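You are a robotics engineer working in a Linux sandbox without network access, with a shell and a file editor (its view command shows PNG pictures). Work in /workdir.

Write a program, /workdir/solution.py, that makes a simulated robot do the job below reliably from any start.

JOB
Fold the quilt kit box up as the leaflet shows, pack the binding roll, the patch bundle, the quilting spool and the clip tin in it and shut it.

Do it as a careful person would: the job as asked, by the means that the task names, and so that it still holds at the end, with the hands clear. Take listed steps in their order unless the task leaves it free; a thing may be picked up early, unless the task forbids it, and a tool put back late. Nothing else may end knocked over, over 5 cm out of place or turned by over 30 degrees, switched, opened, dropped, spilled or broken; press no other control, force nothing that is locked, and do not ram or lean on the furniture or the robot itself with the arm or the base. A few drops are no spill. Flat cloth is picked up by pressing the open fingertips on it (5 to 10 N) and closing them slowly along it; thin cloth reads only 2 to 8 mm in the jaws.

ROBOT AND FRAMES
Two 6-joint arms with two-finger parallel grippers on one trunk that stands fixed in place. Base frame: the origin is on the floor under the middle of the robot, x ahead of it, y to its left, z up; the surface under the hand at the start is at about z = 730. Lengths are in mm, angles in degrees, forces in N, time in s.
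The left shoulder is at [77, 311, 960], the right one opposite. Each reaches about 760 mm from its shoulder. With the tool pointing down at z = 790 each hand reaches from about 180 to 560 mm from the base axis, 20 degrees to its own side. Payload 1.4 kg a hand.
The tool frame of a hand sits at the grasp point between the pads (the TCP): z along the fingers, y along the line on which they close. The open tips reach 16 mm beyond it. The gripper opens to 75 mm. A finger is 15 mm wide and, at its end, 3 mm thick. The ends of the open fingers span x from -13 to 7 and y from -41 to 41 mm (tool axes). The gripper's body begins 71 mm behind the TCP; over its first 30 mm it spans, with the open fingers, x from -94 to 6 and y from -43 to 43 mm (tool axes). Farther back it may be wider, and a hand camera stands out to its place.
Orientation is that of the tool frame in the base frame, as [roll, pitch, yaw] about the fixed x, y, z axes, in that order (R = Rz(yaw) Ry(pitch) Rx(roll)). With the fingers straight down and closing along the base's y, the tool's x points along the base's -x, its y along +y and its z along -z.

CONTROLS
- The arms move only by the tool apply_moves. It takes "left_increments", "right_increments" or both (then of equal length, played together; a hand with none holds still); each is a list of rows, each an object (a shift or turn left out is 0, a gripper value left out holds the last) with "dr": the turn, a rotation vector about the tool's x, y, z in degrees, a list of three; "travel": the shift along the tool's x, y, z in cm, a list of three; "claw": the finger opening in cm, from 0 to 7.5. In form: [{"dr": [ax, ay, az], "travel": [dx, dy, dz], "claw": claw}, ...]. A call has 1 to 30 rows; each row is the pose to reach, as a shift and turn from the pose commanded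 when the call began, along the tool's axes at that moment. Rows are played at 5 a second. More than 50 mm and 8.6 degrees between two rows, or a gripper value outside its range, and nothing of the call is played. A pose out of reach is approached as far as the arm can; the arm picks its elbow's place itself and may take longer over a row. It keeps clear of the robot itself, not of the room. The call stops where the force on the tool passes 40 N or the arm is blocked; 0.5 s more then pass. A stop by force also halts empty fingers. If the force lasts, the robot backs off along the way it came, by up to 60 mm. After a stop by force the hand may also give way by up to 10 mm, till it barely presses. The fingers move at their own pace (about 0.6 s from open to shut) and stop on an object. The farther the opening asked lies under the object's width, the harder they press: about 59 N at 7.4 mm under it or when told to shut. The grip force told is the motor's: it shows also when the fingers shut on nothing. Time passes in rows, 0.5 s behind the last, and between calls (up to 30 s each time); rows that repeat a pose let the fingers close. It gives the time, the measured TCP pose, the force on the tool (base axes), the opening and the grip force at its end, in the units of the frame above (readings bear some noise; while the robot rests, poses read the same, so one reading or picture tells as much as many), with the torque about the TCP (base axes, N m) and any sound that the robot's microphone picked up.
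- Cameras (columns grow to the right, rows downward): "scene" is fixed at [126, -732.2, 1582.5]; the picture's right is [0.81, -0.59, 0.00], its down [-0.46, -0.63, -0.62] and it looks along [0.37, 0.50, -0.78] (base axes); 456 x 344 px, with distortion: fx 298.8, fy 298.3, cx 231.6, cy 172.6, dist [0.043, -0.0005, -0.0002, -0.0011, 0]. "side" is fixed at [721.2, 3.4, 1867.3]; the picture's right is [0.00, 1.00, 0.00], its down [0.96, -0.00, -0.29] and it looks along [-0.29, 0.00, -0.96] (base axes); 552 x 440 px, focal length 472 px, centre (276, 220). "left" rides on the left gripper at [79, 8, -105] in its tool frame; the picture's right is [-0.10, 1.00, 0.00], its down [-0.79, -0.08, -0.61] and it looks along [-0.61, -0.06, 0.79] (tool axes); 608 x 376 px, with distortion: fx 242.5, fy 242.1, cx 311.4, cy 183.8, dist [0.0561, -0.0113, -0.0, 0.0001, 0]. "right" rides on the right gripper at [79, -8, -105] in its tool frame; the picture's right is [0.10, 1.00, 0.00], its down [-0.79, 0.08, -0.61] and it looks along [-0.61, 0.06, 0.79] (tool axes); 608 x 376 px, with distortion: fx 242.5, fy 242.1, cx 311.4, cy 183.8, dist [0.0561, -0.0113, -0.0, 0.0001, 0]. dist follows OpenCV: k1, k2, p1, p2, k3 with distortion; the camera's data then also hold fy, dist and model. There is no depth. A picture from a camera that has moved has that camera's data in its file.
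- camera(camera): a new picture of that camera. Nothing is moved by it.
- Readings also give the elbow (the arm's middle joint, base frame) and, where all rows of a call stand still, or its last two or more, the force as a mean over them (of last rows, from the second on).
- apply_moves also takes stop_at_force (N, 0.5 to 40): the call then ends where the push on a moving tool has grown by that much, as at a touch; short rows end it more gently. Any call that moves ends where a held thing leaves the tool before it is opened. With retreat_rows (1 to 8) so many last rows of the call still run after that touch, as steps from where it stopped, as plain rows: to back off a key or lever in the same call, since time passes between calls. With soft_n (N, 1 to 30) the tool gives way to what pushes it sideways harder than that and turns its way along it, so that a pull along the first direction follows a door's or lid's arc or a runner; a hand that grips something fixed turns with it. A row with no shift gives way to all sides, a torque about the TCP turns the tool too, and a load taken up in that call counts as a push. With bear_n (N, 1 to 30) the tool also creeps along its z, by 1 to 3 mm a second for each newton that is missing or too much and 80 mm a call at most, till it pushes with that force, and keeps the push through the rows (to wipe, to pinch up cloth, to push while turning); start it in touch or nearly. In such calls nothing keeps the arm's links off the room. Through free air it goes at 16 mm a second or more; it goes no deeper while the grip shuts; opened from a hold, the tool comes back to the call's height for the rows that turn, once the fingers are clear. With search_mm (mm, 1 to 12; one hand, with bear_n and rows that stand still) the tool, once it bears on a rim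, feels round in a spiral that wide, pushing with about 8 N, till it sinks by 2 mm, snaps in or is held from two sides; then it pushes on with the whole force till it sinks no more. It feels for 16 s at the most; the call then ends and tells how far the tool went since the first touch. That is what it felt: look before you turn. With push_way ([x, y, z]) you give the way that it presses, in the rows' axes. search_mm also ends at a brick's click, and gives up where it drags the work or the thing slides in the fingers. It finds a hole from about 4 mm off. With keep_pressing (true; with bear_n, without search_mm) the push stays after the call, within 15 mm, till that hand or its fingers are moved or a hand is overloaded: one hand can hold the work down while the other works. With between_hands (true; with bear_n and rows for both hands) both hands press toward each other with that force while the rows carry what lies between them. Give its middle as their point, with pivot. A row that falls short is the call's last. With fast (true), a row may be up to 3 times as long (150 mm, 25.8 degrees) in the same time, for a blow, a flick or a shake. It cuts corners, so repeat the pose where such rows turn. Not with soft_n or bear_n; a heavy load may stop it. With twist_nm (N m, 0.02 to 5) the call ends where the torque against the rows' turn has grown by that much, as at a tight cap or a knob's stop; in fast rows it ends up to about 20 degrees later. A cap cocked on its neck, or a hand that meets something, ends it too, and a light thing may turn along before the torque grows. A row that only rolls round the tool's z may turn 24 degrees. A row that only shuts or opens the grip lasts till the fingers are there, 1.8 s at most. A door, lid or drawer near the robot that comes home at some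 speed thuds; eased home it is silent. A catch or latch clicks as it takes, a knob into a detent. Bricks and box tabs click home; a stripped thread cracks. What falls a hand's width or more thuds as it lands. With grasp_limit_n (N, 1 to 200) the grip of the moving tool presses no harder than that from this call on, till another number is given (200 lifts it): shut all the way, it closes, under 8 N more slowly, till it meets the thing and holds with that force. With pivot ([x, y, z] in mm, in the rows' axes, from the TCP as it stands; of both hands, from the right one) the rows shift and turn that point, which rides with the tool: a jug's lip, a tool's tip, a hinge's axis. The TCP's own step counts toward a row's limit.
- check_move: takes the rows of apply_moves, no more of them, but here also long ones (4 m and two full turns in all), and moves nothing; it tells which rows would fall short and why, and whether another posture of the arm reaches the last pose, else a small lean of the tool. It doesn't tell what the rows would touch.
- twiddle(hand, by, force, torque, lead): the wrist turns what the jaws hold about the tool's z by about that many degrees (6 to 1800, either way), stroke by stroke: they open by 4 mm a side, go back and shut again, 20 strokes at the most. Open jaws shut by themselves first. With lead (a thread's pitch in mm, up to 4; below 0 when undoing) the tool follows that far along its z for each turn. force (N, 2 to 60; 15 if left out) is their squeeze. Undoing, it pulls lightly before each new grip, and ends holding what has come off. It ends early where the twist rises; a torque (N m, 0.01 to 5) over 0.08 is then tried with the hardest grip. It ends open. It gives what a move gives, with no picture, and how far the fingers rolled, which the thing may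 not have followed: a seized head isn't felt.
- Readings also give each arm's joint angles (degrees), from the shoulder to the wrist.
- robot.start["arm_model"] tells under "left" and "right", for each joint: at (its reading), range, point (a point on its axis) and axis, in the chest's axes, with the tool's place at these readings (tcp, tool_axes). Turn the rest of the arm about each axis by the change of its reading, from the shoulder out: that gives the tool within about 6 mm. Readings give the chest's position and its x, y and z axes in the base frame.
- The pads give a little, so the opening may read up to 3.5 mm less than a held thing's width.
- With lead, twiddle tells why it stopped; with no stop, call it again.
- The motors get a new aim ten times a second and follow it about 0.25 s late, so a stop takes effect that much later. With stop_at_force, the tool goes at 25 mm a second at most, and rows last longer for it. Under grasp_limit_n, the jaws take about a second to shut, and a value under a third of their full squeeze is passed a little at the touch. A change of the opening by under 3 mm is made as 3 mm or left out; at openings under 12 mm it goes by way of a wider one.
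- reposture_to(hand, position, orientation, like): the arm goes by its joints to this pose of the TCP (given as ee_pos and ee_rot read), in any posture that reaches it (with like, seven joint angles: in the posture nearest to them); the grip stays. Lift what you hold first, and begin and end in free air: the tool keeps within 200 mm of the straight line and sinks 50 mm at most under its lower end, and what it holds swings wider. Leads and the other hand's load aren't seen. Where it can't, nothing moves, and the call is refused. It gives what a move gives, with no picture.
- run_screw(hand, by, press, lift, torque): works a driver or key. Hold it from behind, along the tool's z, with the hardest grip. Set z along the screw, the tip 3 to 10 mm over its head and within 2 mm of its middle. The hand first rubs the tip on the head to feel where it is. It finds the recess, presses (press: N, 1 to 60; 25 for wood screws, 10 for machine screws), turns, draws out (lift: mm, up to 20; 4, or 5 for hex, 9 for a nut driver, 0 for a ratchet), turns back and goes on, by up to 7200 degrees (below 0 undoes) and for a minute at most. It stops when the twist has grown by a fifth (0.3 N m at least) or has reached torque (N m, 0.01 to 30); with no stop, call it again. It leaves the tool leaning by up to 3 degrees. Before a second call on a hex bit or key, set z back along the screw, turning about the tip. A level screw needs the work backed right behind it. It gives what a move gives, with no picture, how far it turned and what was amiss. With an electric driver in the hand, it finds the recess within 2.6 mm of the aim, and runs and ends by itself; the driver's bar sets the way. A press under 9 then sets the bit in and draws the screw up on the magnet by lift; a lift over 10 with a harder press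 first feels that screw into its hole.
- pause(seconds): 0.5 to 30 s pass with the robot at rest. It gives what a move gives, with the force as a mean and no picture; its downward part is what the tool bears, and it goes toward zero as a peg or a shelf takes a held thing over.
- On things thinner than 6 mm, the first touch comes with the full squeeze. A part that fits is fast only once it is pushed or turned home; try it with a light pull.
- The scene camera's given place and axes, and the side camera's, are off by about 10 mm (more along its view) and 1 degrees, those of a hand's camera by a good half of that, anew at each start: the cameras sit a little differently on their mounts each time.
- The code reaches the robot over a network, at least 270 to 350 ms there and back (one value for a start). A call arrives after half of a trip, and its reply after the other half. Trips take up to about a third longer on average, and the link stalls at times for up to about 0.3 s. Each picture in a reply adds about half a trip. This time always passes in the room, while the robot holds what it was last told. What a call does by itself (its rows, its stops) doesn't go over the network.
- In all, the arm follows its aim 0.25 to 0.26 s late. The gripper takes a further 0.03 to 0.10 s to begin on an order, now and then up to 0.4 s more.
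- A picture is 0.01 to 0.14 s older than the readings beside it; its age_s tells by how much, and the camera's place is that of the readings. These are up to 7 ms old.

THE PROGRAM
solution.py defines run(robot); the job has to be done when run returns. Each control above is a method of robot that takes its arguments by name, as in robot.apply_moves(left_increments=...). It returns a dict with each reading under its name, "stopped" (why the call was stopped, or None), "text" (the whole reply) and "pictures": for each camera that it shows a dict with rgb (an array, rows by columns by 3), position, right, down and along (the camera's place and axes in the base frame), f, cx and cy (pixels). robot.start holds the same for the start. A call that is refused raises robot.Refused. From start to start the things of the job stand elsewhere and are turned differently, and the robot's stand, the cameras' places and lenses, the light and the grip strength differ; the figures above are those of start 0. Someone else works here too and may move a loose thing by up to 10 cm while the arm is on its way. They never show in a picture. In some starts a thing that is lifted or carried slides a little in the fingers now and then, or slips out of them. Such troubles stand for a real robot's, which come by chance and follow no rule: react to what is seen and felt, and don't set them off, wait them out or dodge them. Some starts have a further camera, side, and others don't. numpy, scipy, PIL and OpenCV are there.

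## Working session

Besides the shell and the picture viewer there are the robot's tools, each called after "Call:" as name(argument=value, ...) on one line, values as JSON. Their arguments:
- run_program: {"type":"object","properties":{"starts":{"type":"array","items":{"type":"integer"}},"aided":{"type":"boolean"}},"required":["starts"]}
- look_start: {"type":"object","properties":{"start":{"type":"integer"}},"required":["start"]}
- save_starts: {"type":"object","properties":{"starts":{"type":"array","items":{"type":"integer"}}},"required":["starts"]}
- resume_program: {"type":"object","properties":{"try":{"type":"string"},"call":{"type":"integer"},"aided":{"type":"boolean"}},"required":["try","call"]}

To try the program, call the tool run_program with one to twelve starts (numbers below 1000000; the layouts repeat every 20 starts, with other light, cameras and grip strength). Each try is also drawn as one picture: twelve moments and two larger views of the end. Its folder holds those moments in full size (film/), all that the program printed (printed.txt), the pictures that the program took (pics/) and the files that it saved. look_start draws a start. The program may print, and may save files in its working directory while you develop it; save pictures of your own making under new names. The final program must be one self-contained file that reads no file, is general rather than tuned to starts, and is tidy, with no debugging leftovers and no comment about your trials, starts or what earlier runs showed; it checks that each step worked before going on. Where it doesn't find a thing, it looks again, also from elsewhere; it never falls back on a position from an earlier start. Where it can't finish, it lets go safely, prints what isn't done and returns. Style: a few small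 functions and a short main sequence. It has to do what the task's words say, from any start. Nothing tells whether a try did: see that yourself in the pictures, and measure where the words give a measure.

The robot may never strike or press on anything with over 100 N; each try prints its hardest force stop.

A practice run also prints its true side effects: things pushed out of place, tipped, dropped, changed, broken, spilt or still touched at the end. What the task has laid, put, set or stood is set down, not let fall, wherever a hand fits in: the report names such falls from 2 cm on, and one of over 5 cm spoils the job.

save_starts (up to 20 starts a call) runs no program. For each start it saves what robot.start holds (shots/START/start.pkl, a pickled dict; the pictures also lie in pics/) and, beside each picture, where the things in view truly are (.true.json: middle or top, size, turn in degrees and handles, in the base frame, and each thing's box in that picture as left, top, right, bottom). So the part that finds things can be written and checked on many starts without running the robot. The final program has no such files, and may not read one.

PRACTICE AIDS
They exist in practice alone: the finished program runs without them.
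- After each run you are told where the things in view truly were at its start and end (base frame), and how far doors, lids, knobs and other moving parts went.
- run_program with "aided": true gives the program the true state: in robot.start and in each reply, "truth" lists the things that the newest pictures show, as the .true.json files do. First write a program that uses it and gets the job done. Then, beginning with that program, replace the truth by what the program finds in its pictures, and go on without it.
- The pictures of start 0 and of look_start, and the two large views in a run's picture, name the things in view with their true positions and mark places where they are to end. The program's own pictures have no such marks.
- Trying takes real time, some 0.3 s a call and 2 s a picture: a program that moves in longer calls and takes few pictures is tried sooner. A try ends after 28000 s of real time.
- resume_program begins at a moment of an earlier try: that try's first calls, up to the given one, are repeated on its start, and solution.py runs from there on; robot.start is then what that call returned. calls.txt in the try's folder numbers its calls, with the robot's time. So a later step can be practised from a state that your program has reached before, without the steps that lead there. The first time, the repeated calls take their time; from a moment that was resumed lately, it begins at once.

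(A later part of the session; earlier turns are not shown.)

```bash
cd /workdir && cat src/c_box.py src/c_eye.py src/c_world.py
```

```text
# The blank lying flat, y toward its front wall: each panel's parent, a point of its crease, its outward way.
CARD = 3.0
CREASES = {'front': ('base', 84.2 * Y, Y), 'top': ('front', 134.2 * Y, Y), 'inner': ('top', 140.9 * Y, Y),
           'back': ('base', -84.2 * Y, -Y), 'lid': ('back', -134.3 * Y, -Y), 'tuck': ('lid', -294 * Y, -Y)}
SHAPES = {'base': [(93.5, -84.2), (93.5, 84.2)], 'front': [(94, 84.2), (94, 134.2)],
          'top': [(91.3, 134.2), (91.3, 140.9)], 'inner': [(90.9, 140.9), (87.7, 187.8)],
          'back': [(93.5, -134.3), (93.5, -84.2)], 'lid': [(88.9, -294), (88.9, -134.3)],
          'tuck': [(73.2, -337.7), (85.2, -294)]}
SHAPES = {name: A(half + [(-x, y) for x, y in half[::-1]]) for name, half in SHAPES.items()}
for mark, sign in (('-', -1), ('+', 1)):
    CREASES['side' + mark] = ('base', 93.5 * sign * X, sign * X)
    CREASES['front ear' + mark] = ('side' + mark, A([118 * sign, 80.8, 0]), Y)
    CREASES['back ear' + mark] = ('side' + mark, A([118 * sign, -80.8, 0]), -Y)
    CREASES['wing' + mark] = ('lid', A([88.9 * sign, -230, 0]), sign * X)
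    for name, shape in {'side': [(93.5, -80.8), (144, -80.8), (144, 80.8), (93.5, 80.8)],
                        'front ear': [(96.7, 80.8), (142.5, 80.8), (142, 120), (131.7, 139.5), (96.7, 139.5)],
                        'back ear': [(96.7, -140.3), (132.3, -140.3), (142, -120.8), (142.5, -80.8), (96.7, -80.8)],
                        'wing': [(88.9, -288.7), (131.5, -272.5), (131.5, -187.7), (115, -159.7), (103, -148),
                                 (88.9, -142)]}.items():
        SHAPES[name + mark] = A(shape)[::sign] * [sign, 1]


def rim(shape, gap=7):
    """Points along a panel's outline, each with the outline's direction."""
    points = []
    for a, b in zip(shape, np.roll(shape, -1, 0)):
        n = int(norm(b - a) / gap)
        points += [[*(a + (b - a) * (i + 0.5) / n), 0, *((b - a) / norm(b - a)), 0] for i in range(n)]
    return A(points)


RIMS = {name: rim(shape) for name, shape in SHAPES.items()}
RIMS['inner'][:, 1] += 3.5 * (RIMS['inner'][:, 1] > 187) * (abs(abs(RIMS['inner'][:, 0]) - 51.5) < 16.5)


class Box:
    """Place of the box and the angles of its creases."""

    def __init__(self, centre, yaw, angles=np.zeros(len(CREASES))):
        self.centre, self.yaw, self.angle = A([centre[0], centre[1], TABLE]), yaw, dict(zip(CREASES, angles))

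    def way(self, v):
        return rot(self.yaw * Z) @ v

    def __call__(self, x, y, z):
        return self.centre + self.way([x, y, z])

    def frames(self, **angles):
        """For each panel, the rotation and shift that take the flat blank's middle plane into the room."""
        frames = {'base': (rot(self.yaw * Z), self.centre + CARD / 2 * Z)}
        for name, (parent, point, out) in CREASES.items():
            (R, p), fold = frames[parent], rot(A([out[1], -out[0], 0]) * angles.get(name, self.angle[name]))
            frames[name] = R @ fold, p + R @ (point - fold @ point)
        return frames

    def rims(self, eye):
        """The outlines of the faces turned toward an eye, and steps along them that keep the card on the left."""
        points, steps = [], []
        for name, (R, p) in self.frames().items():
            face = np.sign((eye - p) @ R[:, 2])
            points.append(p + (RIMS[name][:, :3] + face * CARD / 2 * Z) @ R.T)
            steps.append(face * RIMS[name][:, 3:] @ R.T)
        return np.vstack(points), np.vstack(steps)

    def covers(self, eye, points):
        """Which lines of sight from an eye through these points meet a panel."""
        met = np.zeros(len(points), bool)
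        for name, (R, p) in self.frames().items():
            e, rays, shape = (eye - p) @ R, (points - eye) @ R, SHAPES[name]
            k = (np.sign(e[2]) * CARD / 2 - e[2]) / (rays[:, 2] + 1e-9)
            d, edge = (e + k[:, None] * rays)[:, None, :2] - shape, np.roll(shape, -1, 0) - shape
            met |= (edge[:, 0] * d[..., 1] > edge[:, 1] * d[..., 0]).all(1) & (k > 0)
        return met


class Picture:
    """A hand camera's picture without distortion, and how that camera is said to sit on its tool."""

    def __init__(self, data, p, R):
        self.focal, self.middle = A([data['f'], data.get('fy', data['f'])]), A([data['cx'], data['cy']]) - 0.5
        K = np.c_[np.diag([*self.focal, 1])[:, :2], [*self.middle, 1]]
        self.rgb = cv2.undistort(np.asarray(data['rgb'], np.uint8), K, A(data.get('dist', [0.0] * 5))).astype('f4')
        self.axes = Rotation.from_matrix(R.T @ np.c_[data['right'], data['down'], data['along']]).as_matrix()
        self.lens = (A(data['position']) - p) @ R

    def pixels(self, points, eye, axes):
        v = (points - eye) @ axes
        return v[..., :2] / np.maximum(v[..., 2:], 1) * self.focal + self.middle

    def colours(self, pixels):
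        return cv2.remap(self.rgb, pixels.astype('f4'), None, cv2.INTER_LINEAR)

    def kinds(self, pixels):
        """1 where pixels show card, -1 where they show the table."""
        r, g, b = np.moveaxis(self.colours(pixels), -1, 0)
        return 1 * ((abs(g - r) < 0.14 * r) & (b > 0.7 * r) & (r > 80)) - ((g > 1.2 * r) & (g > 1.04 * b) & (g > 25))

    def edges(self, pixels, normals, reach):
        """How far along its normal from each pixel the card ends, and whether it does within reach."""
        s = np.arange(-reach - 4, reach + 4.1, 0.5)
        line = self.colours(pixels[:, None] + normals[:, None] * s[:, None])
        red, inner, outer, s = line[..., 0], line[:, :-16], line[:, 16:], s[8:-8]
        drop = red[:, 6:-10] - red[:, 10:-6]
        fits = (abs(inner[..., 1] / (inner[..., 0] + 1) - 1) < 0.14) & (inner[..., 2] > 0.7 * inner[..., 0])
        fits &= (drop > 0.2 * inner[..., 0]) & (inner[..., 0] > 60) & (outer[..., 1] > 0)
        if reach > 3:
            fits &= (outer[..., 1] * inner[..., 0] > 1.2 * outer[..., 0] * inner[..., 1])
        score = drop * fits * (1 - 0.4 * abs(s) / reach)
        best, rows = score.argmax(1), np.arange(len(pixels))
        near = np.clip(best[:, None] + np.arange(-3, 4), 0, len(s) - 1)
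        weight = drop[rows[:, None], near].clip(0.01) ** 2
        return (weight * s[near]).sum(1) / weight.sum(1), (score[rows, best] > 0) & (abs(s[best]) < reach)

    def outline(self, box, eye, axes, gap):
        """The box's rim points with no card just beyond them: their numbers, pixels and outward normals."""
        points, steps = box.rims(eye)
        pixels = self.pixels(points, eye, axes)
        along = self.pixels(points + steps, eye, axes) - pixels
        normals = along[:, ::-1] * [-1, 1] / (norm(along)[:, None] + 1e-9)
        free = ((points - eye) @ axes[:, 2] > 40) & (abs(pixels - self.middle) < self.middle).all(1)
        free &= ~box.covers(eye, points + normals @ axes[:, :2].T * gap)
        return np.flatnonzero(free), pixels[free], normals[free]

    def agreement(self, box, eye, axes):
        """How many outline points the picture bears out, and how many it denies."""
        _, pixels, normals = self.outline(box, eye, axes, 8)
        if not len(pixels):
            return 0, 0
        inside, outside = self.kinds(pixels[:, None] + normals[:, None] * A([[-3], [3]])).T
        return ((inside > 0) & (outside < 0)).sum(), (inside < 0).sum()

    def search(self, box, eye, axes, turns):
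        """The place and turn, out of all on the table, at which the box's outline covers most card."""
        corner, cell = box.centre[:2] - 520, 4
        grid = np.dstack([*np.mgrid[:260, :260] * cell + corner[:, None, None], np.full((260, 260), TABLE + CARD)])
        seen = self.kinds(self.pixels(grid, eye, axes)).astype('f4')
        best = -np.inf, None
        for turn in turns:
            shape = np.zeros((200, 200), 'u1')
            for name, (R, p) in Box(box.centre, box.yaw + turn, list(box.angle.values())).frames().items():
                points = p + np.c_[SHAPES[name], SHAPES[name][:, 0] * 0] @ R.T
                points += (points - eye) * (points[:, 2:] - TABLE - CARD) / (eye[2] - points[:, 2:])
                cv2.fillPoly(shape, [np.round((points - box.centre)[:, 1::-1] / cell + 100).astype('i4')], 1)
            wide = cv2.dilate(shape, np.ones((9, 9), 'u1'))
            band = wide - cv2.erode(shape, np.ones((9, 9), 'u1'))
            score = cv2.matchTemplate(np.pad(seen, 25), (2.0 * shape - 1).astype('f4') * band, cv2.TM_CCORR)
            at = A(np.unravel_index(score.argmax(), score.shape))
            best = max(best, (score.max(), [*(corner + (at + 75) * cell), box.yaw + turn]))
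        return best[1]

    def fingertip(self, pixel):
        """The end of the dark finger that points up near a pixel, where it shows against the card."""
        u, v = np.round(pixel).astype(int)
        red = self.rgb[v - 45:v + 45, u - 40:u + 41, 0]
        finger = np.percentile(red[-8:], 10)
        count, labels, stats, _ = cv2.connectedComponentsWithStats((red < 1.45 * finger + 8).astype('u1'), connectivity=4)
        label = np.bincount(labels[-1], minlength=count + 1)[1:].argmax() + 1
        top = stats[min(label, count - 1), cv2.CC_STAT_TOP]
        columns = np.flatnonzero(labels[top] == label)
        if not (6 < top < 75 and 0 < len(columns) < 7 and 8 < columns.mean() < 72):
            return None
        left = int(columns.mean()) - 7
        patch = red[top - 5:top + 6, left:left + 16]
        ground = np.median(patch[:3])
        if patch[:3].min() < max(0.85 * ground, 2.2 * finger) or patch[:, [0, -1]].min() < 0.75 * ground:
            return None
        dark = ((ground - patch) / (ground - finger)).clip(0, 1)
        dark[dark < 0.15] = 0
        middle = dark[4:9].sum(0) @ np.arange(16) / dark[4:9].sum()
        height = dark[:, int(middle):int(middle) + 2].max(1).sum()
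        return A([u - 40 + left + middle, v - 45 + top + 5.5 - height])

    def fingertips(self, opening):
        """The ends of the wide open fingers in the tool's frame, each with its pixel."""
        ends = [A([5.6, way * 39.6, 16]) for way in (-1, 1) if opening > 74.4]
        pairs = [(end, self.fingertip(self.pixels(end, self.lens, self.axes))) for end in ends]
        return [pair for pair in pairs if pair[1] is not None]


ARM_DOUBT = A([0.6, 0.8, 0.6, 2.2, 1.5, 2.5, 8, 4, 4, 0.2, 0.5, 5, 4, 7, 0.4, 0.4, 0.4])
SHAKE = A([0.7, 0.7, 0.7, 0.12, 0.12, 0.12])
PARTS = {'right': slice(17, 34), 'left': slice(34, 51)}


class World:
    """One running estimate of the box's place, its creases' angles and the errors of both arms and their cameras."""

    def __init__(self, robot):
        self.robot, self.right, self.left = robot, Arm(robot, 'right'), Arm(robot, 'left')
        self.x = np.r_[420.0, -190, -12, np.zeros(48)]
        self.P = np.diag(np.r_[100, 100, 30, np.full(14, 0.1), ARM_DOUBT, ARM_DOUBT] ** 2)

    @property
    def box(self):
        return Box(self.x[:2], self.x[2], self.x[3:17])

    def expect(self, crease, angle, doubt=10):
        i = 3 + list(CREASES).index(crease)
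        self.x[i], self.P[i], self.P[:, i] = angle, 0, 0
        self.P[i, i] = doubt ** 2

    def loosen(self, mm=8, to=None):
        """Allow for the box having slid, or having been led to a new place."""
        self.P[:3, :3] += np.diag([mm, mm, mm / 4]) ** 2
        if to:
            self.x[:3] = *to.centre[:2], to.yaw

    def camera(self, arm, picture, x):
        error = x[PARTS[arm.side]]
        eye, R = arm.pose(picture.lens + error[11:14], error)
        shake = x[51:] if len(x) > 51 else np.zeros(6)
        return eye + shake[:3], rot(shake[3:]) @ R @ rot(error[14:]) @ picture.axes

    def fit(self, arm, picture, start, P, reaches):
        """The estimate that best joins what was known with the edges and fingertips in a picture."""
        prior, tips = np.r_[start, np.zeros(6)], picture.fingertips(arm.opening)
        x, known = prior, np.linalg.inv(block_diag(P, np.diag(SHAKE ** 2)))
        for reach in reaches:
            eye, axes = self.camera(arm, picture, x)
            index, pixels, normals = picture.outline(Box(x[:2], x[2], x[3:17]), eye, axes, 8 if reach > 3 else 1.5)
            if len(index) < 20:
                return None
            shift, found = picture.edges(pixels, normals, reach)
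            index, edges, normals = index[found], (pixels + shift[:, None] * normals)[found], normals[found]

            def misses(x):
                mount = x[PARTS[arm.side]][11:]
                points = Box(x[:2], x[2], x[3:17]).rims(eye)[0][index]
                off = picture.pixels(points, *self.camera(arm, picture, x)) - edges
                ends = [picture.pixels(p, picture.lens + mount[:3], rot(mount[3:]) @ picture.axes) - uv for p, uv in tips]
                return np.concatenate([(off * normals).sum(1), *ends])

            miss, J, scale = misses(x), np.zeros((len(edges) + 2 * len(tips), 57)), max(reach / 4, 0.8)
            for i in np.r_[:17, PARTS[arm.side], 51:57]:
                J[:, i] = (misses(x + 0.01 * np.eye(57)[i]) - miss) / 0.01
            step, weight = np.zeros(57), np.full(len(miss), 0.3 / scale ** 2)
            for _ in range(6):
                information = known + J.T * weight @ J
                step = np.linalg.solve(information, known @ (prior - x) - J.T * weight @ miss)
                weight = 1 / (scale ** 2 + (miss + J @ step) ** 2)
            x = x + step
        borne, denied = picture.agreement(Box(x[:2], x[2], x[3:17]), *self.camera(arm, picture, x))
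        return x[:51], np.linalg.inv(information)[:51, :51], borne, denied

    def look(self, arm, wide=False):
        """Bring the estimate up to date with a picture from a hand. False where it doesn't show the box."""
        picture = arm.picture()
        for anew in (False, True)[wide:]:
            x, P = self.x.copy(), self.P.copy()
            if anew:
                x[:3] = picture.search(self.box, *self.camera(arm, picture, x), range(-48, 49, 4))
                P[:3, :3] += np.diag([40, 40, 10]) ** 2
            result = self.fit(arm, picture, x, P, (36, 20, 10, 5, 3, 3))
            seen(self, arm, picture, result)
            if result and result[2] >= 30 and result[3] < 0.2 * result[2]:
                self.x, self.P = result[:2]
                self.right.error, self.left.error = self.x[PARTS['right']], self.x[PARTS['left']]
                return True
        return False
```

```bash
cd /workdir && cat src/d_fold.py src/e_walls.py src/x_dev.py
```

```text
WIDTH = {'side': 50.5, 'wing': 42.6, 'tuck': 43.7, 'inner': 46.9}


class Failed(Exception):
    """A step that could not be done."""


class Crease:
    """Tool poses about a crease that lies on the table: one finger inside it, the other beyond its flap."""

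    def __init__(self, box, flap, along, hand):
        _, point, out = CREASES[flap]
        self.out, self.hand = box.way(out), hand
        self.axis = np.cross(self.out, Z)
        self.point = box(*point) + CARD * Z + along * self.axis
        self.width = WIDTH[flap.strip('+-')]

    def axes(self, roll):
        y = self.hand * self.out
        return rot(self.axis * roll) @ np.c_[np.cross(Z, y), y, -Z]

    def inner_tip(self, opening):
        return TIP - self.hand * opening / 2 * Y

    def outer_tip(self, opening):
        return TIP + self.hand * opening / 2 * Y

    def spot(self, angle, r):
        """A point on the flap's outer face when it stands at an angle."""
        return self.point - CARD / 2 * Z + rot(self.axis * angle) @ (r * self.out - CARD / 2 * Z)

    def most_roll(self, arm, p, at, most):
        return next((roll for roll in range(most, 10, -2) if arm.solve(p, self.axes(roll), at)[1] > 3), 10)


def travel(arm, p, R, over=90, at=TIP, **options):
    """Go up, across and to the place above a point."""
    p0, R0 = arm.aim(at)
    up = max(TABLE + over - p0[2], 0) * Z
    arm.move((p0 + up, R0), (A([p[0], p[1], max(TABLE + over, p[2])]), R), at=at, step=45, turn=7.5,
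             free=True, **options)


def park(arm):
    travel(arm, A([260, -430 * SIGN[arm.side], 930]), tool(0), 170)


def survey(world, arm, views, wide=False):
    """Look at the box from several sides, which also shows how the arm and its camera are off."""
    good = 0
    for place, R in views:
        p = world.box(*place)
        p[0] = np.clip(p[0], 290, 440)
        travel(arm, p, R, 110, claw=75)
        good += world.look(arm, wide and not good)
    if good < 2:
        raise Failed('the box is not to be seen')


def aim_at(world, arm, flap, along, hand):
    """Hover over a crease with open fingers, and look till the box is found where the hand expects it."""
    for _ in range(4):
        c = Crease(world.box, flap, along, hand)
        travel(arm, c.point, c.axes(-3), 70, c.inner_tip(c.width + 11), claw=c.width + 11, grasp_limit_n=200)
        world.loosen()
        if not world.look(arm):
            find_again(world, arm)
        elif norm(Crease(world.box, flap, along, hand).point - c.point) < 20:
            return Crease(world.box, flap, along, hand)
    raise Failed('the box does not stay in sight')


def find_again(world, arm):
    for place in ((-110, 0, 200), (-60, -90 * SIGN[arm.side], 200)):
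        travel(arm, world.box(*place), tool(0), claw=75)
        if world.look(arm, True):
            return
    raise Failed('the box is not to be seen')


def pinch(arm, c, force):
    """Press one fingertip on a flap's root and close the other on its edge."""
    wide, root = c.width + 11, c.point - 4 * c.out
    arm.move((root + 8 * Z, c.axes(-3)), at=c.inner_tip(wide), step=20, free=True)
    arm.settle()
    arm.move((root, c.axes(-3)), (root, c.axes(-3), -18 * Z), at=c.inner_tip(wide), step=3)
    arm.move((root, c.axes(-3), -18 * Z - 2 * c.out), at=c.inner_tip(c.width), claw=c.width - 24, hold=6,
             grasp_limit_n=force)
    state(arm, 'pinch', c.inner_tip(arm.opening))


def tip_up(arm, c, most):
    """Roll the hand about the pinched flap's root, and let the flap go."""
    wide, root, push = c.width + 11, c.point - 4 * c.out, arm.push
    for roll in np.linspace(0, c.most_roll(arm, root, c.inner_tip(arm.opening), most), 4)[1:]:
        if arm.squeeze < 2 or not arm.move((root, c.axes(roll), push), at=c.inner_tip(arm.opening), turn=3, hold=0):
            break
    state(arm, f'roll {roll:.0f}', c.inner_tip(arm.opening))
    arm.move((root, arm.aim()[1], push / 3, wide), (root + 10 * Z, c.axes(0), 0, wide), at=c.inner_tip, hold=0,
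             grasp_limit_n=200)


def clamp(arm, c, angle):
    """Shut on a half raised flap, rising so that its edge stays put on the pad."""
    deep, root = c.width * sin(angle) - 5, c.point - 2 * c.out + 4 * Z
    wide = c.width * cos(angle) + 10
    arm.move((root + 8 * Z, c.axes(0), 0, wide), at=c.inner_tip, step=20, free=True)
    arm.settle()
    arm.move((root, c.axes(0), 0, wide), (root, c.axes(0), 0, wide - 8),
             *[(root + (c.width * sin(a) - deep - 4) * Z, c.axes(0), -1 * Z, deep * cos(a) / sin(a))
               for a in np.linspace(angle + 6, 90, 8)], at=c.inner_tip, hold=4, grasp_limit_n=60)
    state(arm, f'clamp {angle:.0f}')
    return 1 < arm.opening < 6


def overbend(arm, c):
    """Bend a flap held by its faces so far that it springs back to about upright."""
    hinge = c.point - CARD / 2 * Z
    depth = (arm.pose()[0] - hinge)[2]
    at = TIP + depth * Z
    arm.move((hinge + Z, c.axes(0)), at=at, step=15, turn=3)
    state(arm, 'dragged', at)
    roll = c.most_roll(arm, hinge, at, 54)
    arm.move((hinge, c.axes(15), -3 * Z), (hinge, c.axes(roll), -4 * Z), at=at, turn=4)
    state(arm, f'bend {roll}', at)
    p, R = arm.aim(c.outer_tip(3))
    low = A([p[0], p[1], TABLE + 13])
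    arm.move((p, R, -7 * Z, 6), (low, R, -15 * Z, 12), at=c.outer_tip, step=4, hold=2)
    state(arm, 'push', c.outer_tip(arm.opening))
    arm.move((p, R, -3 * Z, 16), (c.spot(100, depth), c.axes(10), -1 * Z, 16),
             (c.spot(80, depth), c.axes(0), 0, 26), (c.spot(80, depth) + 45 * Z, c.axes(0), 0, 26), at=c.outer_tip, hold=0)
    state(arm, 'done')


def lift_flap(world, arm, flap, along, hand, goal):
    """Tip a flap up stroke by stroke till it rests at an angle. Leaves the hand above it."""
    for _ in range(8):
        c = aim_at(world, arm, flap, along, hand)
        angle = world.box.angle[flap]
        if angle > goal:
            return c
        pinch(arm, c, 14 if angle > 5 else 10)
        tip_up(arm, c, 48 if angle > 5 else 28)
        world.expect(flap, angle + 12)
    raise Failed(f'the {flap} does not come up')


def raise_flap(world, arm, flap, along, hand, goal=None):
    for _ in range(3):
        c = lift_flap(world, arm, flap, along, hand, 35)
        if clamp(arm, c, world.box.angle[flap]):
            world.loosen(to=goal)
            overbend(arm, Crease(world.box, flap, along, hand))
            world.expect(flap, 80)
            return
    raise Failed(f'the {flap} could not be gripped')


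def score(world, arm, flap, along, hand):
    """Press one fingertip down well inside a raised flap and close the other over it, so that it is creased flat."""
    c = Crease(world.box, flap, along, hand)
    root = c.point - (c.width + 3.5) * c.out
    travel(arm, root, c.axes(3), 80, c.inner_tip(75), claw=75, grasp_limit_n=200)
    world.loosen()
    world.look(arm)
    c = Crease(world.box, flap, along, hand)
    root = c.point - (c.width + 3.5) * c.out
    arm.move((root + 8 * Z, c.axes(3)), at=c.inner_tip(75), step=20, free=True)
    arm.settle()
    arm.move((root, c.axes(3)), (root, c.axes(3), -20 * Z), at=c.inner_tip(75), step=4)
    state(arm, 'root', c.inner_tip(75))
    for roll, opening in ((6, 58), (25, 63), (40, 65), (48, 56), (50, 44), (50, 34), (48, 24), (46, 16)):
        arm.move((root, c.axes(roll), -22 * Z, opening), at=c.inner_tip, turn=4)
        state(arm, f'score {roll} {opening}', c.inner_tip(arm.opening))
    arm.move((root, c.axes(46), -18 * Z, 58), (root, c.axes(40), -12 * Z, 75), (root + 5 * Z, c.axes(35), 0, 75), (root + 60 * Z, c.axes(25), 0, 75), at=c.inner_tip)
    state(arm, 'scored')


def slant(arm, points, toward, least, yaw=None):
    """Tool axes with the tip swung toward a heading, by as little as it takes to reach all the points."""
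    yaw = toward - 90 * SIGN[arm.side] if yaw is None else yaw
    tilt = next((t for t in range(least, 50, 3) if min(arm.solve(p, tool(yaw, t, toward))[1] for p in points) > 12), 50)
    print('slant', tilt)
    return tool(yaw, tilt, toward)


def hold(arm, p, R, force=16):
    """Press on the card with the shut fingers."""
    travel(arm, p, R, claw=0, grasp_limit_n=30)
    arm.move((p + 7 * Z, R), step=25, free=True)
    arm.settle(2)
    arm.move((p, R), (p, R, -force * Z), step=4)
    state(arm, 'hold')


def let_go(arm, up=90):
    p, R = arm.aim()
    arm.move((p, R), (p + up * Z, R), hold=0)


def fold_ear(world, arm, ear, most, toward, least, yaw=None):
    """Sweep an ear round with the shut fingers, rising so that it does not scrape on the floor of the box."""
    box, (side, point, out) = world.box, CREASES[ear]
    end, hand, middle = out[1], np.sign(point[0]), 97
    stops = [(box(hand * (middle + 42), end * 120, 16), 0), (box(hand * (middle + 15), end * 126, 16), 0)]
    for a in range(0, most + 1, 15):
        r = 46 - min(a, 120) / 25
        stops.append((box(hand * (middle - r * sin(a)), end * (82 + r * cos(a)), np.interp(a, [0, 60, 75, 120], [16, 25, 25, 15])),
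                      box.way([-hand * cos(a), -end * sin(a), 0]) * min(a / 60 + 0.3, 1.5)))
    R = slant(arm, [p for p, _ in stops], toward, least, yaw)
    travel(arm, stops[0][0], R, claw=0, grasp_limit_n=30)
    arm.move((stops[0][0], R), step=20, free=True)
    arm.settle(2)
    for i in range(1, len(stops), 2):
        arm.move(*[(p, R, push) for p, push in stops[i:i + 2]], hold=0)
        state(arm, ear)
    away = box(hand * 52, end * 118, 16)
    arm.move((box(hand * 56, end * 62, 15), R), (box(hand * 52, end * 90, 15), R), (away, R), (away + 65 * Z, R))
    state(arm, 'up')
    world.expect(ear, 0.58 * (most - 13))


def straddle(arm, box, hand):
    """Press one finger on the floor of the box, and hold a side upright with the other."""
    p, R = box(hand * 42, -45, CARD), rot(box.way(20 * X)) @ tool(box.yaw + 90)
    at = lambda opening: TIP + hand * opening / 2 * Y
    travel(arm, p, R, 80, at(75), claw=75, grasp_limit_n=200)
    arm.move((p + 7 * Z, R), at=at, step=25, free=True)
    arm.settle(2)
    arm.move((p, R), (p, R, -20 * Z), at=at, step=4)
    arm.move((p, R, -20 * Z, 56), at=at)
    state(arm, 'straddle', at(arm.opening))


def release(arm, hand):
    at = lambda opening: TIP + hand * opening / 2 * Y
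    p, R = arm.aim(at(arm.opening))
    arm.move((p, R, arm.push, 72), (p, R, 0, 72), (p + 75 * Z, R, 0, 72), at=at, hold=0)


def squeeze(arm, hand, opening):
    at = lambda opening: TIP + hand * opening / 2 * Y
    arm.move((*arm.aim(at(arm.opening)), arm.push, opening), at=at)


def lead(arm, box, x, R, path, at):
    """Push along a path across the front wall: rows of y, z, the change of the load, and the opening."""
    for y, z, more_y, more_z, opening in path:
        arm.bear(box(x, y, z), R, opening, at=at, more=box.way([0, more_y, more_z]), most=16, hold=0, step=12)
        print('  want', (y, z), 'push', arm.push, end=' ')
        state(arm, '', at(arm.opening))


def roll_front(world):
    """Push the front wall up and the inner wall over it."""
    arm, box, x = world.left, world.box, -50
    R, at = slant(arm, [box(x, 110, 70), box(x, 50, 45)], -80, 35), lambda opening: TIP - 2 * Y
    edge = 141 + 47 * cos(box.angle['inner'])
    travel(arm, box(x, edge + 8, 8), R, claw=0, grasp_limit_n=60)
    arm.move((box(x, edge + 8, 8), R), at=at, step=20, free=True)
    arm.settle()
    state(arm, 'start', at(0))
    squeeze(world.right, 1, 74)
    lead(arm, box, x, R, [(edge - 9, 8, -1, 0.5, 0), (166, 17, -1.5, 0.5, 0), (160, 27, -0.5, 0, 0), (149, 42, 0, -0.5, 0),
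                          (131, 58, 0, -0.5, 0), (110, 70, 1, -1.2, 0)], at)
    squeeze(world.right, 1, 55)
    lead(arm, box, x, R, [(86, 74, 0.3, -1.3, 0), (68, 69, 0, -1.5, 0), (62, 62, 0.5, -2.5, 0), (60, 53, 1.5, -2, 0), (61, 46, 1.5, -1, 0), (63, 41, 1, 0, 0)], at)


def lock_front(world):
    """Pinch the inner wall against the front wall till its tabs are in their slots."""
    arm, box, x = world.right, world.box, 32
    R, at = tool(box.yaw, 12, box.yaw + 90), lambda opening: TIP + opening / 2 * Y
    release(arm, 1)
    travel(arm, box(x, 91, 85), R, at=at(30), claw=30, grasp_limit_n=200)
    arm.move((box(x, 91, 62), R), at=at, free=True)
    arm.settle()
    state(arm, 'over', at(30))
    lead(arm, box, x, R, [(90, 46, 0, -2, 30), (89, 38, 0, -2, 29)], at)
    p, Q = world.left.pose()
    world.left.move((p + A([0, 15, 30]), Q), (p + A([-10, 45, 45]), Q))
    state(world.left, 'left up')
    R = tool(box.yaw)
    lead(arm, box, x, R, [(86, 28, 0, 1, 28), (86, 13, 0, 0, 28)], at)
    for opening in (23, 19, 15, 11, 7):
        arm.move((box(x, 86, 14), R, 0, opening), at=at)
        state(arm, 'close', at(arm.opening))


import pickle,base64
np.set_printoptions(precision=1,suppress=True,linewidth=170)
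LOG=[];TRUTH={}
NAMES={'front wall':'front','wall top':'top','inner wall':'inner','back wall':'back','lid':'lid','lid flap':'tuck'}
for a_,b_ in (('right','-'),('left','+')): NAMES.update({a_+' side':'side'+b_,a_+' front ear':'front ear'+b_,a_+' back ear':'back ear'+b_,a_+' lid wing':'wing'+b_})
def take(o):
    for t in o.get('truth') or []: TRUTH[NAMES.get(t['name'][14:],t['name']) if t['name'].startswith('quilt kit box') else t['name']]=dict(t,time=o.get('clock',0))
def note(arm):
    o=arm.reply;take(o);LOG.append(dict(side=arm.side,cmd=arm.cmd,goal=arm.goal,o={k:v for k,v in o.items() if k!='pictures'}))
    ex=[l[:150] for l in o['text'].split('\n') if not l.startswith(('clock','left_','right_','chest','left joints','right joints','stops so far'))]
    if ex: print('!',CALLS[0],arm.side,ex)
def true_box():
    t=TRUTH['quilt kit box'];b=Box(t['centre'],t['yaw']%360-180);ys=[b.yaw]
    for k in CREASES:
        if k in TRUTH:
            e=TRUTH[k];b.angle[k]=e['now']
            if e['time']==t['time'] and k in('side+','side-','front','back','top','inner','lid','tuck'): ys.append((atan(e['axis'][1],e['axis'][0])-b.yaw+45)%90-45+b.yaw)
    b.yaw=np.mean(ys);return b
SAID={}
def angles():
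    ch=[k for k in CREASES if k in TRUTH and abs(TRUTH[k]['now']-SAID.get(k,0))>1.5]
    for k in ch: SAID[k]=TRUTH[k]['now']
    return ' '.join(f"{k}={SAID[k]:.0f}" for k in ch)
W=[None];CALLS=[0];DRIFT=[None]
def drift():
    if 'quilt kit box' not in TRUTH: return ''
    b=true_box();return A([*(b.centre[:2]-W[0].x[:2]),b.yaw-W[0].x[2]])-(0 if DRIFT[0] is None else DRIFT[0])
def state(arm,msg='',at=TIP):
    b=W[0].box;Q=rot(-b.yaw*Z)
    print(CALLS[0],msg,arm.side[0],Q@(arm.pose(at)[0]-b.centre),'F',(Q@arm.reply[arm.side+'_force']).round(),'w',arm.opening,'g',round(arm.squeeze),angles(),'d',drift(),TRUTH.get('quilt kit box',{}).get('tilt') or '')
def overlay(w,arm,pic,x,name):
    im=cv2.resize(pic.rgb.clip(0,255).astype('u1')[...,::-1],None,fx=2,fy=2,interpolation=cv2.INTER_CUBIC);e,a=w.camera(arm,pic,x)
    for u,v in pic.outline(Box(x[:2],x[2],x[3:17]),e,a,1.5)[1]: cv2.circle(im,(int(2*u+1),int(2*v+1)),2,(0,0,255),-1)
    cv2.imwrite(name,im)
def seen(w,arm,pic,r):
    if r is None: print(CALLS[0],'look',arm.side[0],'none');overlay(w,arm,pic,w.x,f'v{CALLS[0]:03d}.jpg');return
    overlay(w,arm,pic,r[0],f'v{CALLS[0]:03d}.jpg')
    off=' '.join(f"{k}={a:.0f}({TRUTH[k]['now']:.0f})" for k,a in zip(CREASES,r[0][3:17]) if k in TRUTH and abs(a-TRUTH[k]['now'])>3)
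    old=w.x;w.x=r[0];d=drift();w.x=old
    print(CALLS[0],'look',arm.side[0],int(r[2]),int(r[3]),r[0][:3],'moved',r[0][:3]-old[:3],'d',d,off)
def zero():
    if 'quilt kit box' in TRUTH: DRIFT[0]=None;DRIFT[0]=drift()
def mark(w,name):
    print('MARK',name,CALLS[0]);pickle.dump(dict(x=w.x,P=w.P,g=(w.right.gain,w.left.gain),call=CALLS[0],drift=DRIFT[0],extra=getattr(w,'extra',None),arms=[(a.cmd,a.goal,a.lead,a.push) for a in (w.right,w.left)]),open(f'ck_{name}.pkl','wb'))
def load(w,blob):
    d=pickle.loads(base64.b64decode(blob));w.x,w.P=d['x'],d['P'];w.right.gain,w.left.gain=d['g'];CALLS[0]+=d['call'];DRIFT[0]=d['drift'];w.extra=d.get('extra')
    w.right.error,w.left.error=w.x[17:34],w.x[34:51]
    for a,v in zip((w.right,w.left),d.get('arms',[])): a.cmd,a.goal,a.lead,a.push=v
class Counting:
    def __init__(s,r): s.r=r;s.start=r.start;s.Refused=r.Refused
    def __getattr__(s,k):
        def f(**kw):
            CALLS[0]+=1;o=getattr(s.r,k)(**kw);take(o);return o
        return f
def run(robot):
    import sys
    out=sys.stdout;sys.stdout=open('out.txt','w');take(robot.start)
    try:
        keep=Arm.restart
        if BLOB and 'arms' in pickle.loads(base64.b64decode(BLOB)): Arm.restart=lambda s:None
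        W[0]=w=World(Counting(robot));Arm.restart=keep
        if BLOB: load(w,BLOB)
        main(w)
    finally: pickle.dump(LOG,open('log.pkl','wb'));sys.stdout.close();sys.stdout=out
```

```bash
cd /workdir && ls && ls runs/057_start16 runs/057_start16/pics | head -40; tail -30 solution.py | cut -c1-200
```

```text
__pycache__
an1.py
an2.py
an3.py
an4.py
an5.py
an6.py
avg.png
bodyfit.py
cal.pkl
e.py
kin.py
lay.py
lg.py
lib0.py
lib1.py
m.png
m1.txt
m2.png
main.txt
mk.sh
mont.py
p.sh
pics
rect.py
runs
shots
solution.py
src
start0
top.py
truthlib.py
vis0.py
runs/057_start16:
calls.txt
ck_shut.pkl
film
film.png
log.pkl
out.txt
pics
printed.txt
solution.py

runs/057_start16/pics:
334_scene.json
334_scene.png
335_left.json
335_left.png
def mark(w,name):
    print('MARK',name,CALLS[0]);pickle.dump(dict(x=w.x,P=w.P,g=(w.right.gain,w.left.gain),call=CALLS[0],drift=DRIFT[0],extra=getattr(w,'extra',None),arms=[(a.cmd,a.goal,a.lead,a.push) for a in (w.righ
def load(w,blob):
    d=pickle.loads(base64.b64decode(blob));w.x,w.P=d['x'],d['P'];w.right.gain,w.left.gain=d['g'];CALLS[0]+=d['call'];DRIFT[0]=d['drift'];w.extra=d.get('extra')
    w.right.error,w.left.error=w.x[17:34],w.x[34:51]
    for a,v in zip((w.right,w.left),d.get('arms',[])): a.cmd,a.goal,a.lead,a.push=v
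class Counting:
    def __init__(s,r): s.r=r;s.start=r.start;s.Refused=r.Refused
    def __getattr__(s,k):
        def f(**kw):
            CALLS[0]+=1;o=getattr(s.r,k)(**kw);take(o);return o
        return f
def run(robot):
    import sys
    out=sys.stdout;sys.stdout=open('out.txt','w');take(robot.start)
    try:
        keep=Arm.restart
        if BLOB and 'arms' in pickle.loads(base64.b64decode(BLOB)): Arm.restart=lambda s:None
        W[0]=w=World(Counting(robot));Arm.restart=keep
        if BLOB: load(w,BLOB)
        main(w)
    finally: pickle.dump(LOG,open('log.pkl','wb'));sys.stdout.close();sys.stdout=out
BLOB='gASVqVcAAAAAAAB9lCiMAXiUjBZudW1weS5fY29yZS5tdWx0aWFycmF5lIwMX3JlY29uc3RydWN0lJOUjAVudW1weZSMB25kYXJyYXmUk5RLAIWUQwFilIeUUpQoSwFLM4WUaAWMBWR0eXBllJOUjAJmOJSJiIeUUpQoSwOMATyUTk5OSv////9K/////0sAdJ
def main(w):
    R,L=w.right,w.left
    lock_front(w);mark(w,'shut')
    b=w.box;Q=R.aim()[1];at=lambda o:TIP+o/2*Y
    R.move((b(32,86,10),Q,-12*Z,6),at=at);state(R,'push',at(R.opening))
    R.move((b(32,86,13),Q,0,40),at=at);state(R,'open',at(R.opening))
    w.robot.camera(camera='scene');w.robot.camera(camera='left')
```

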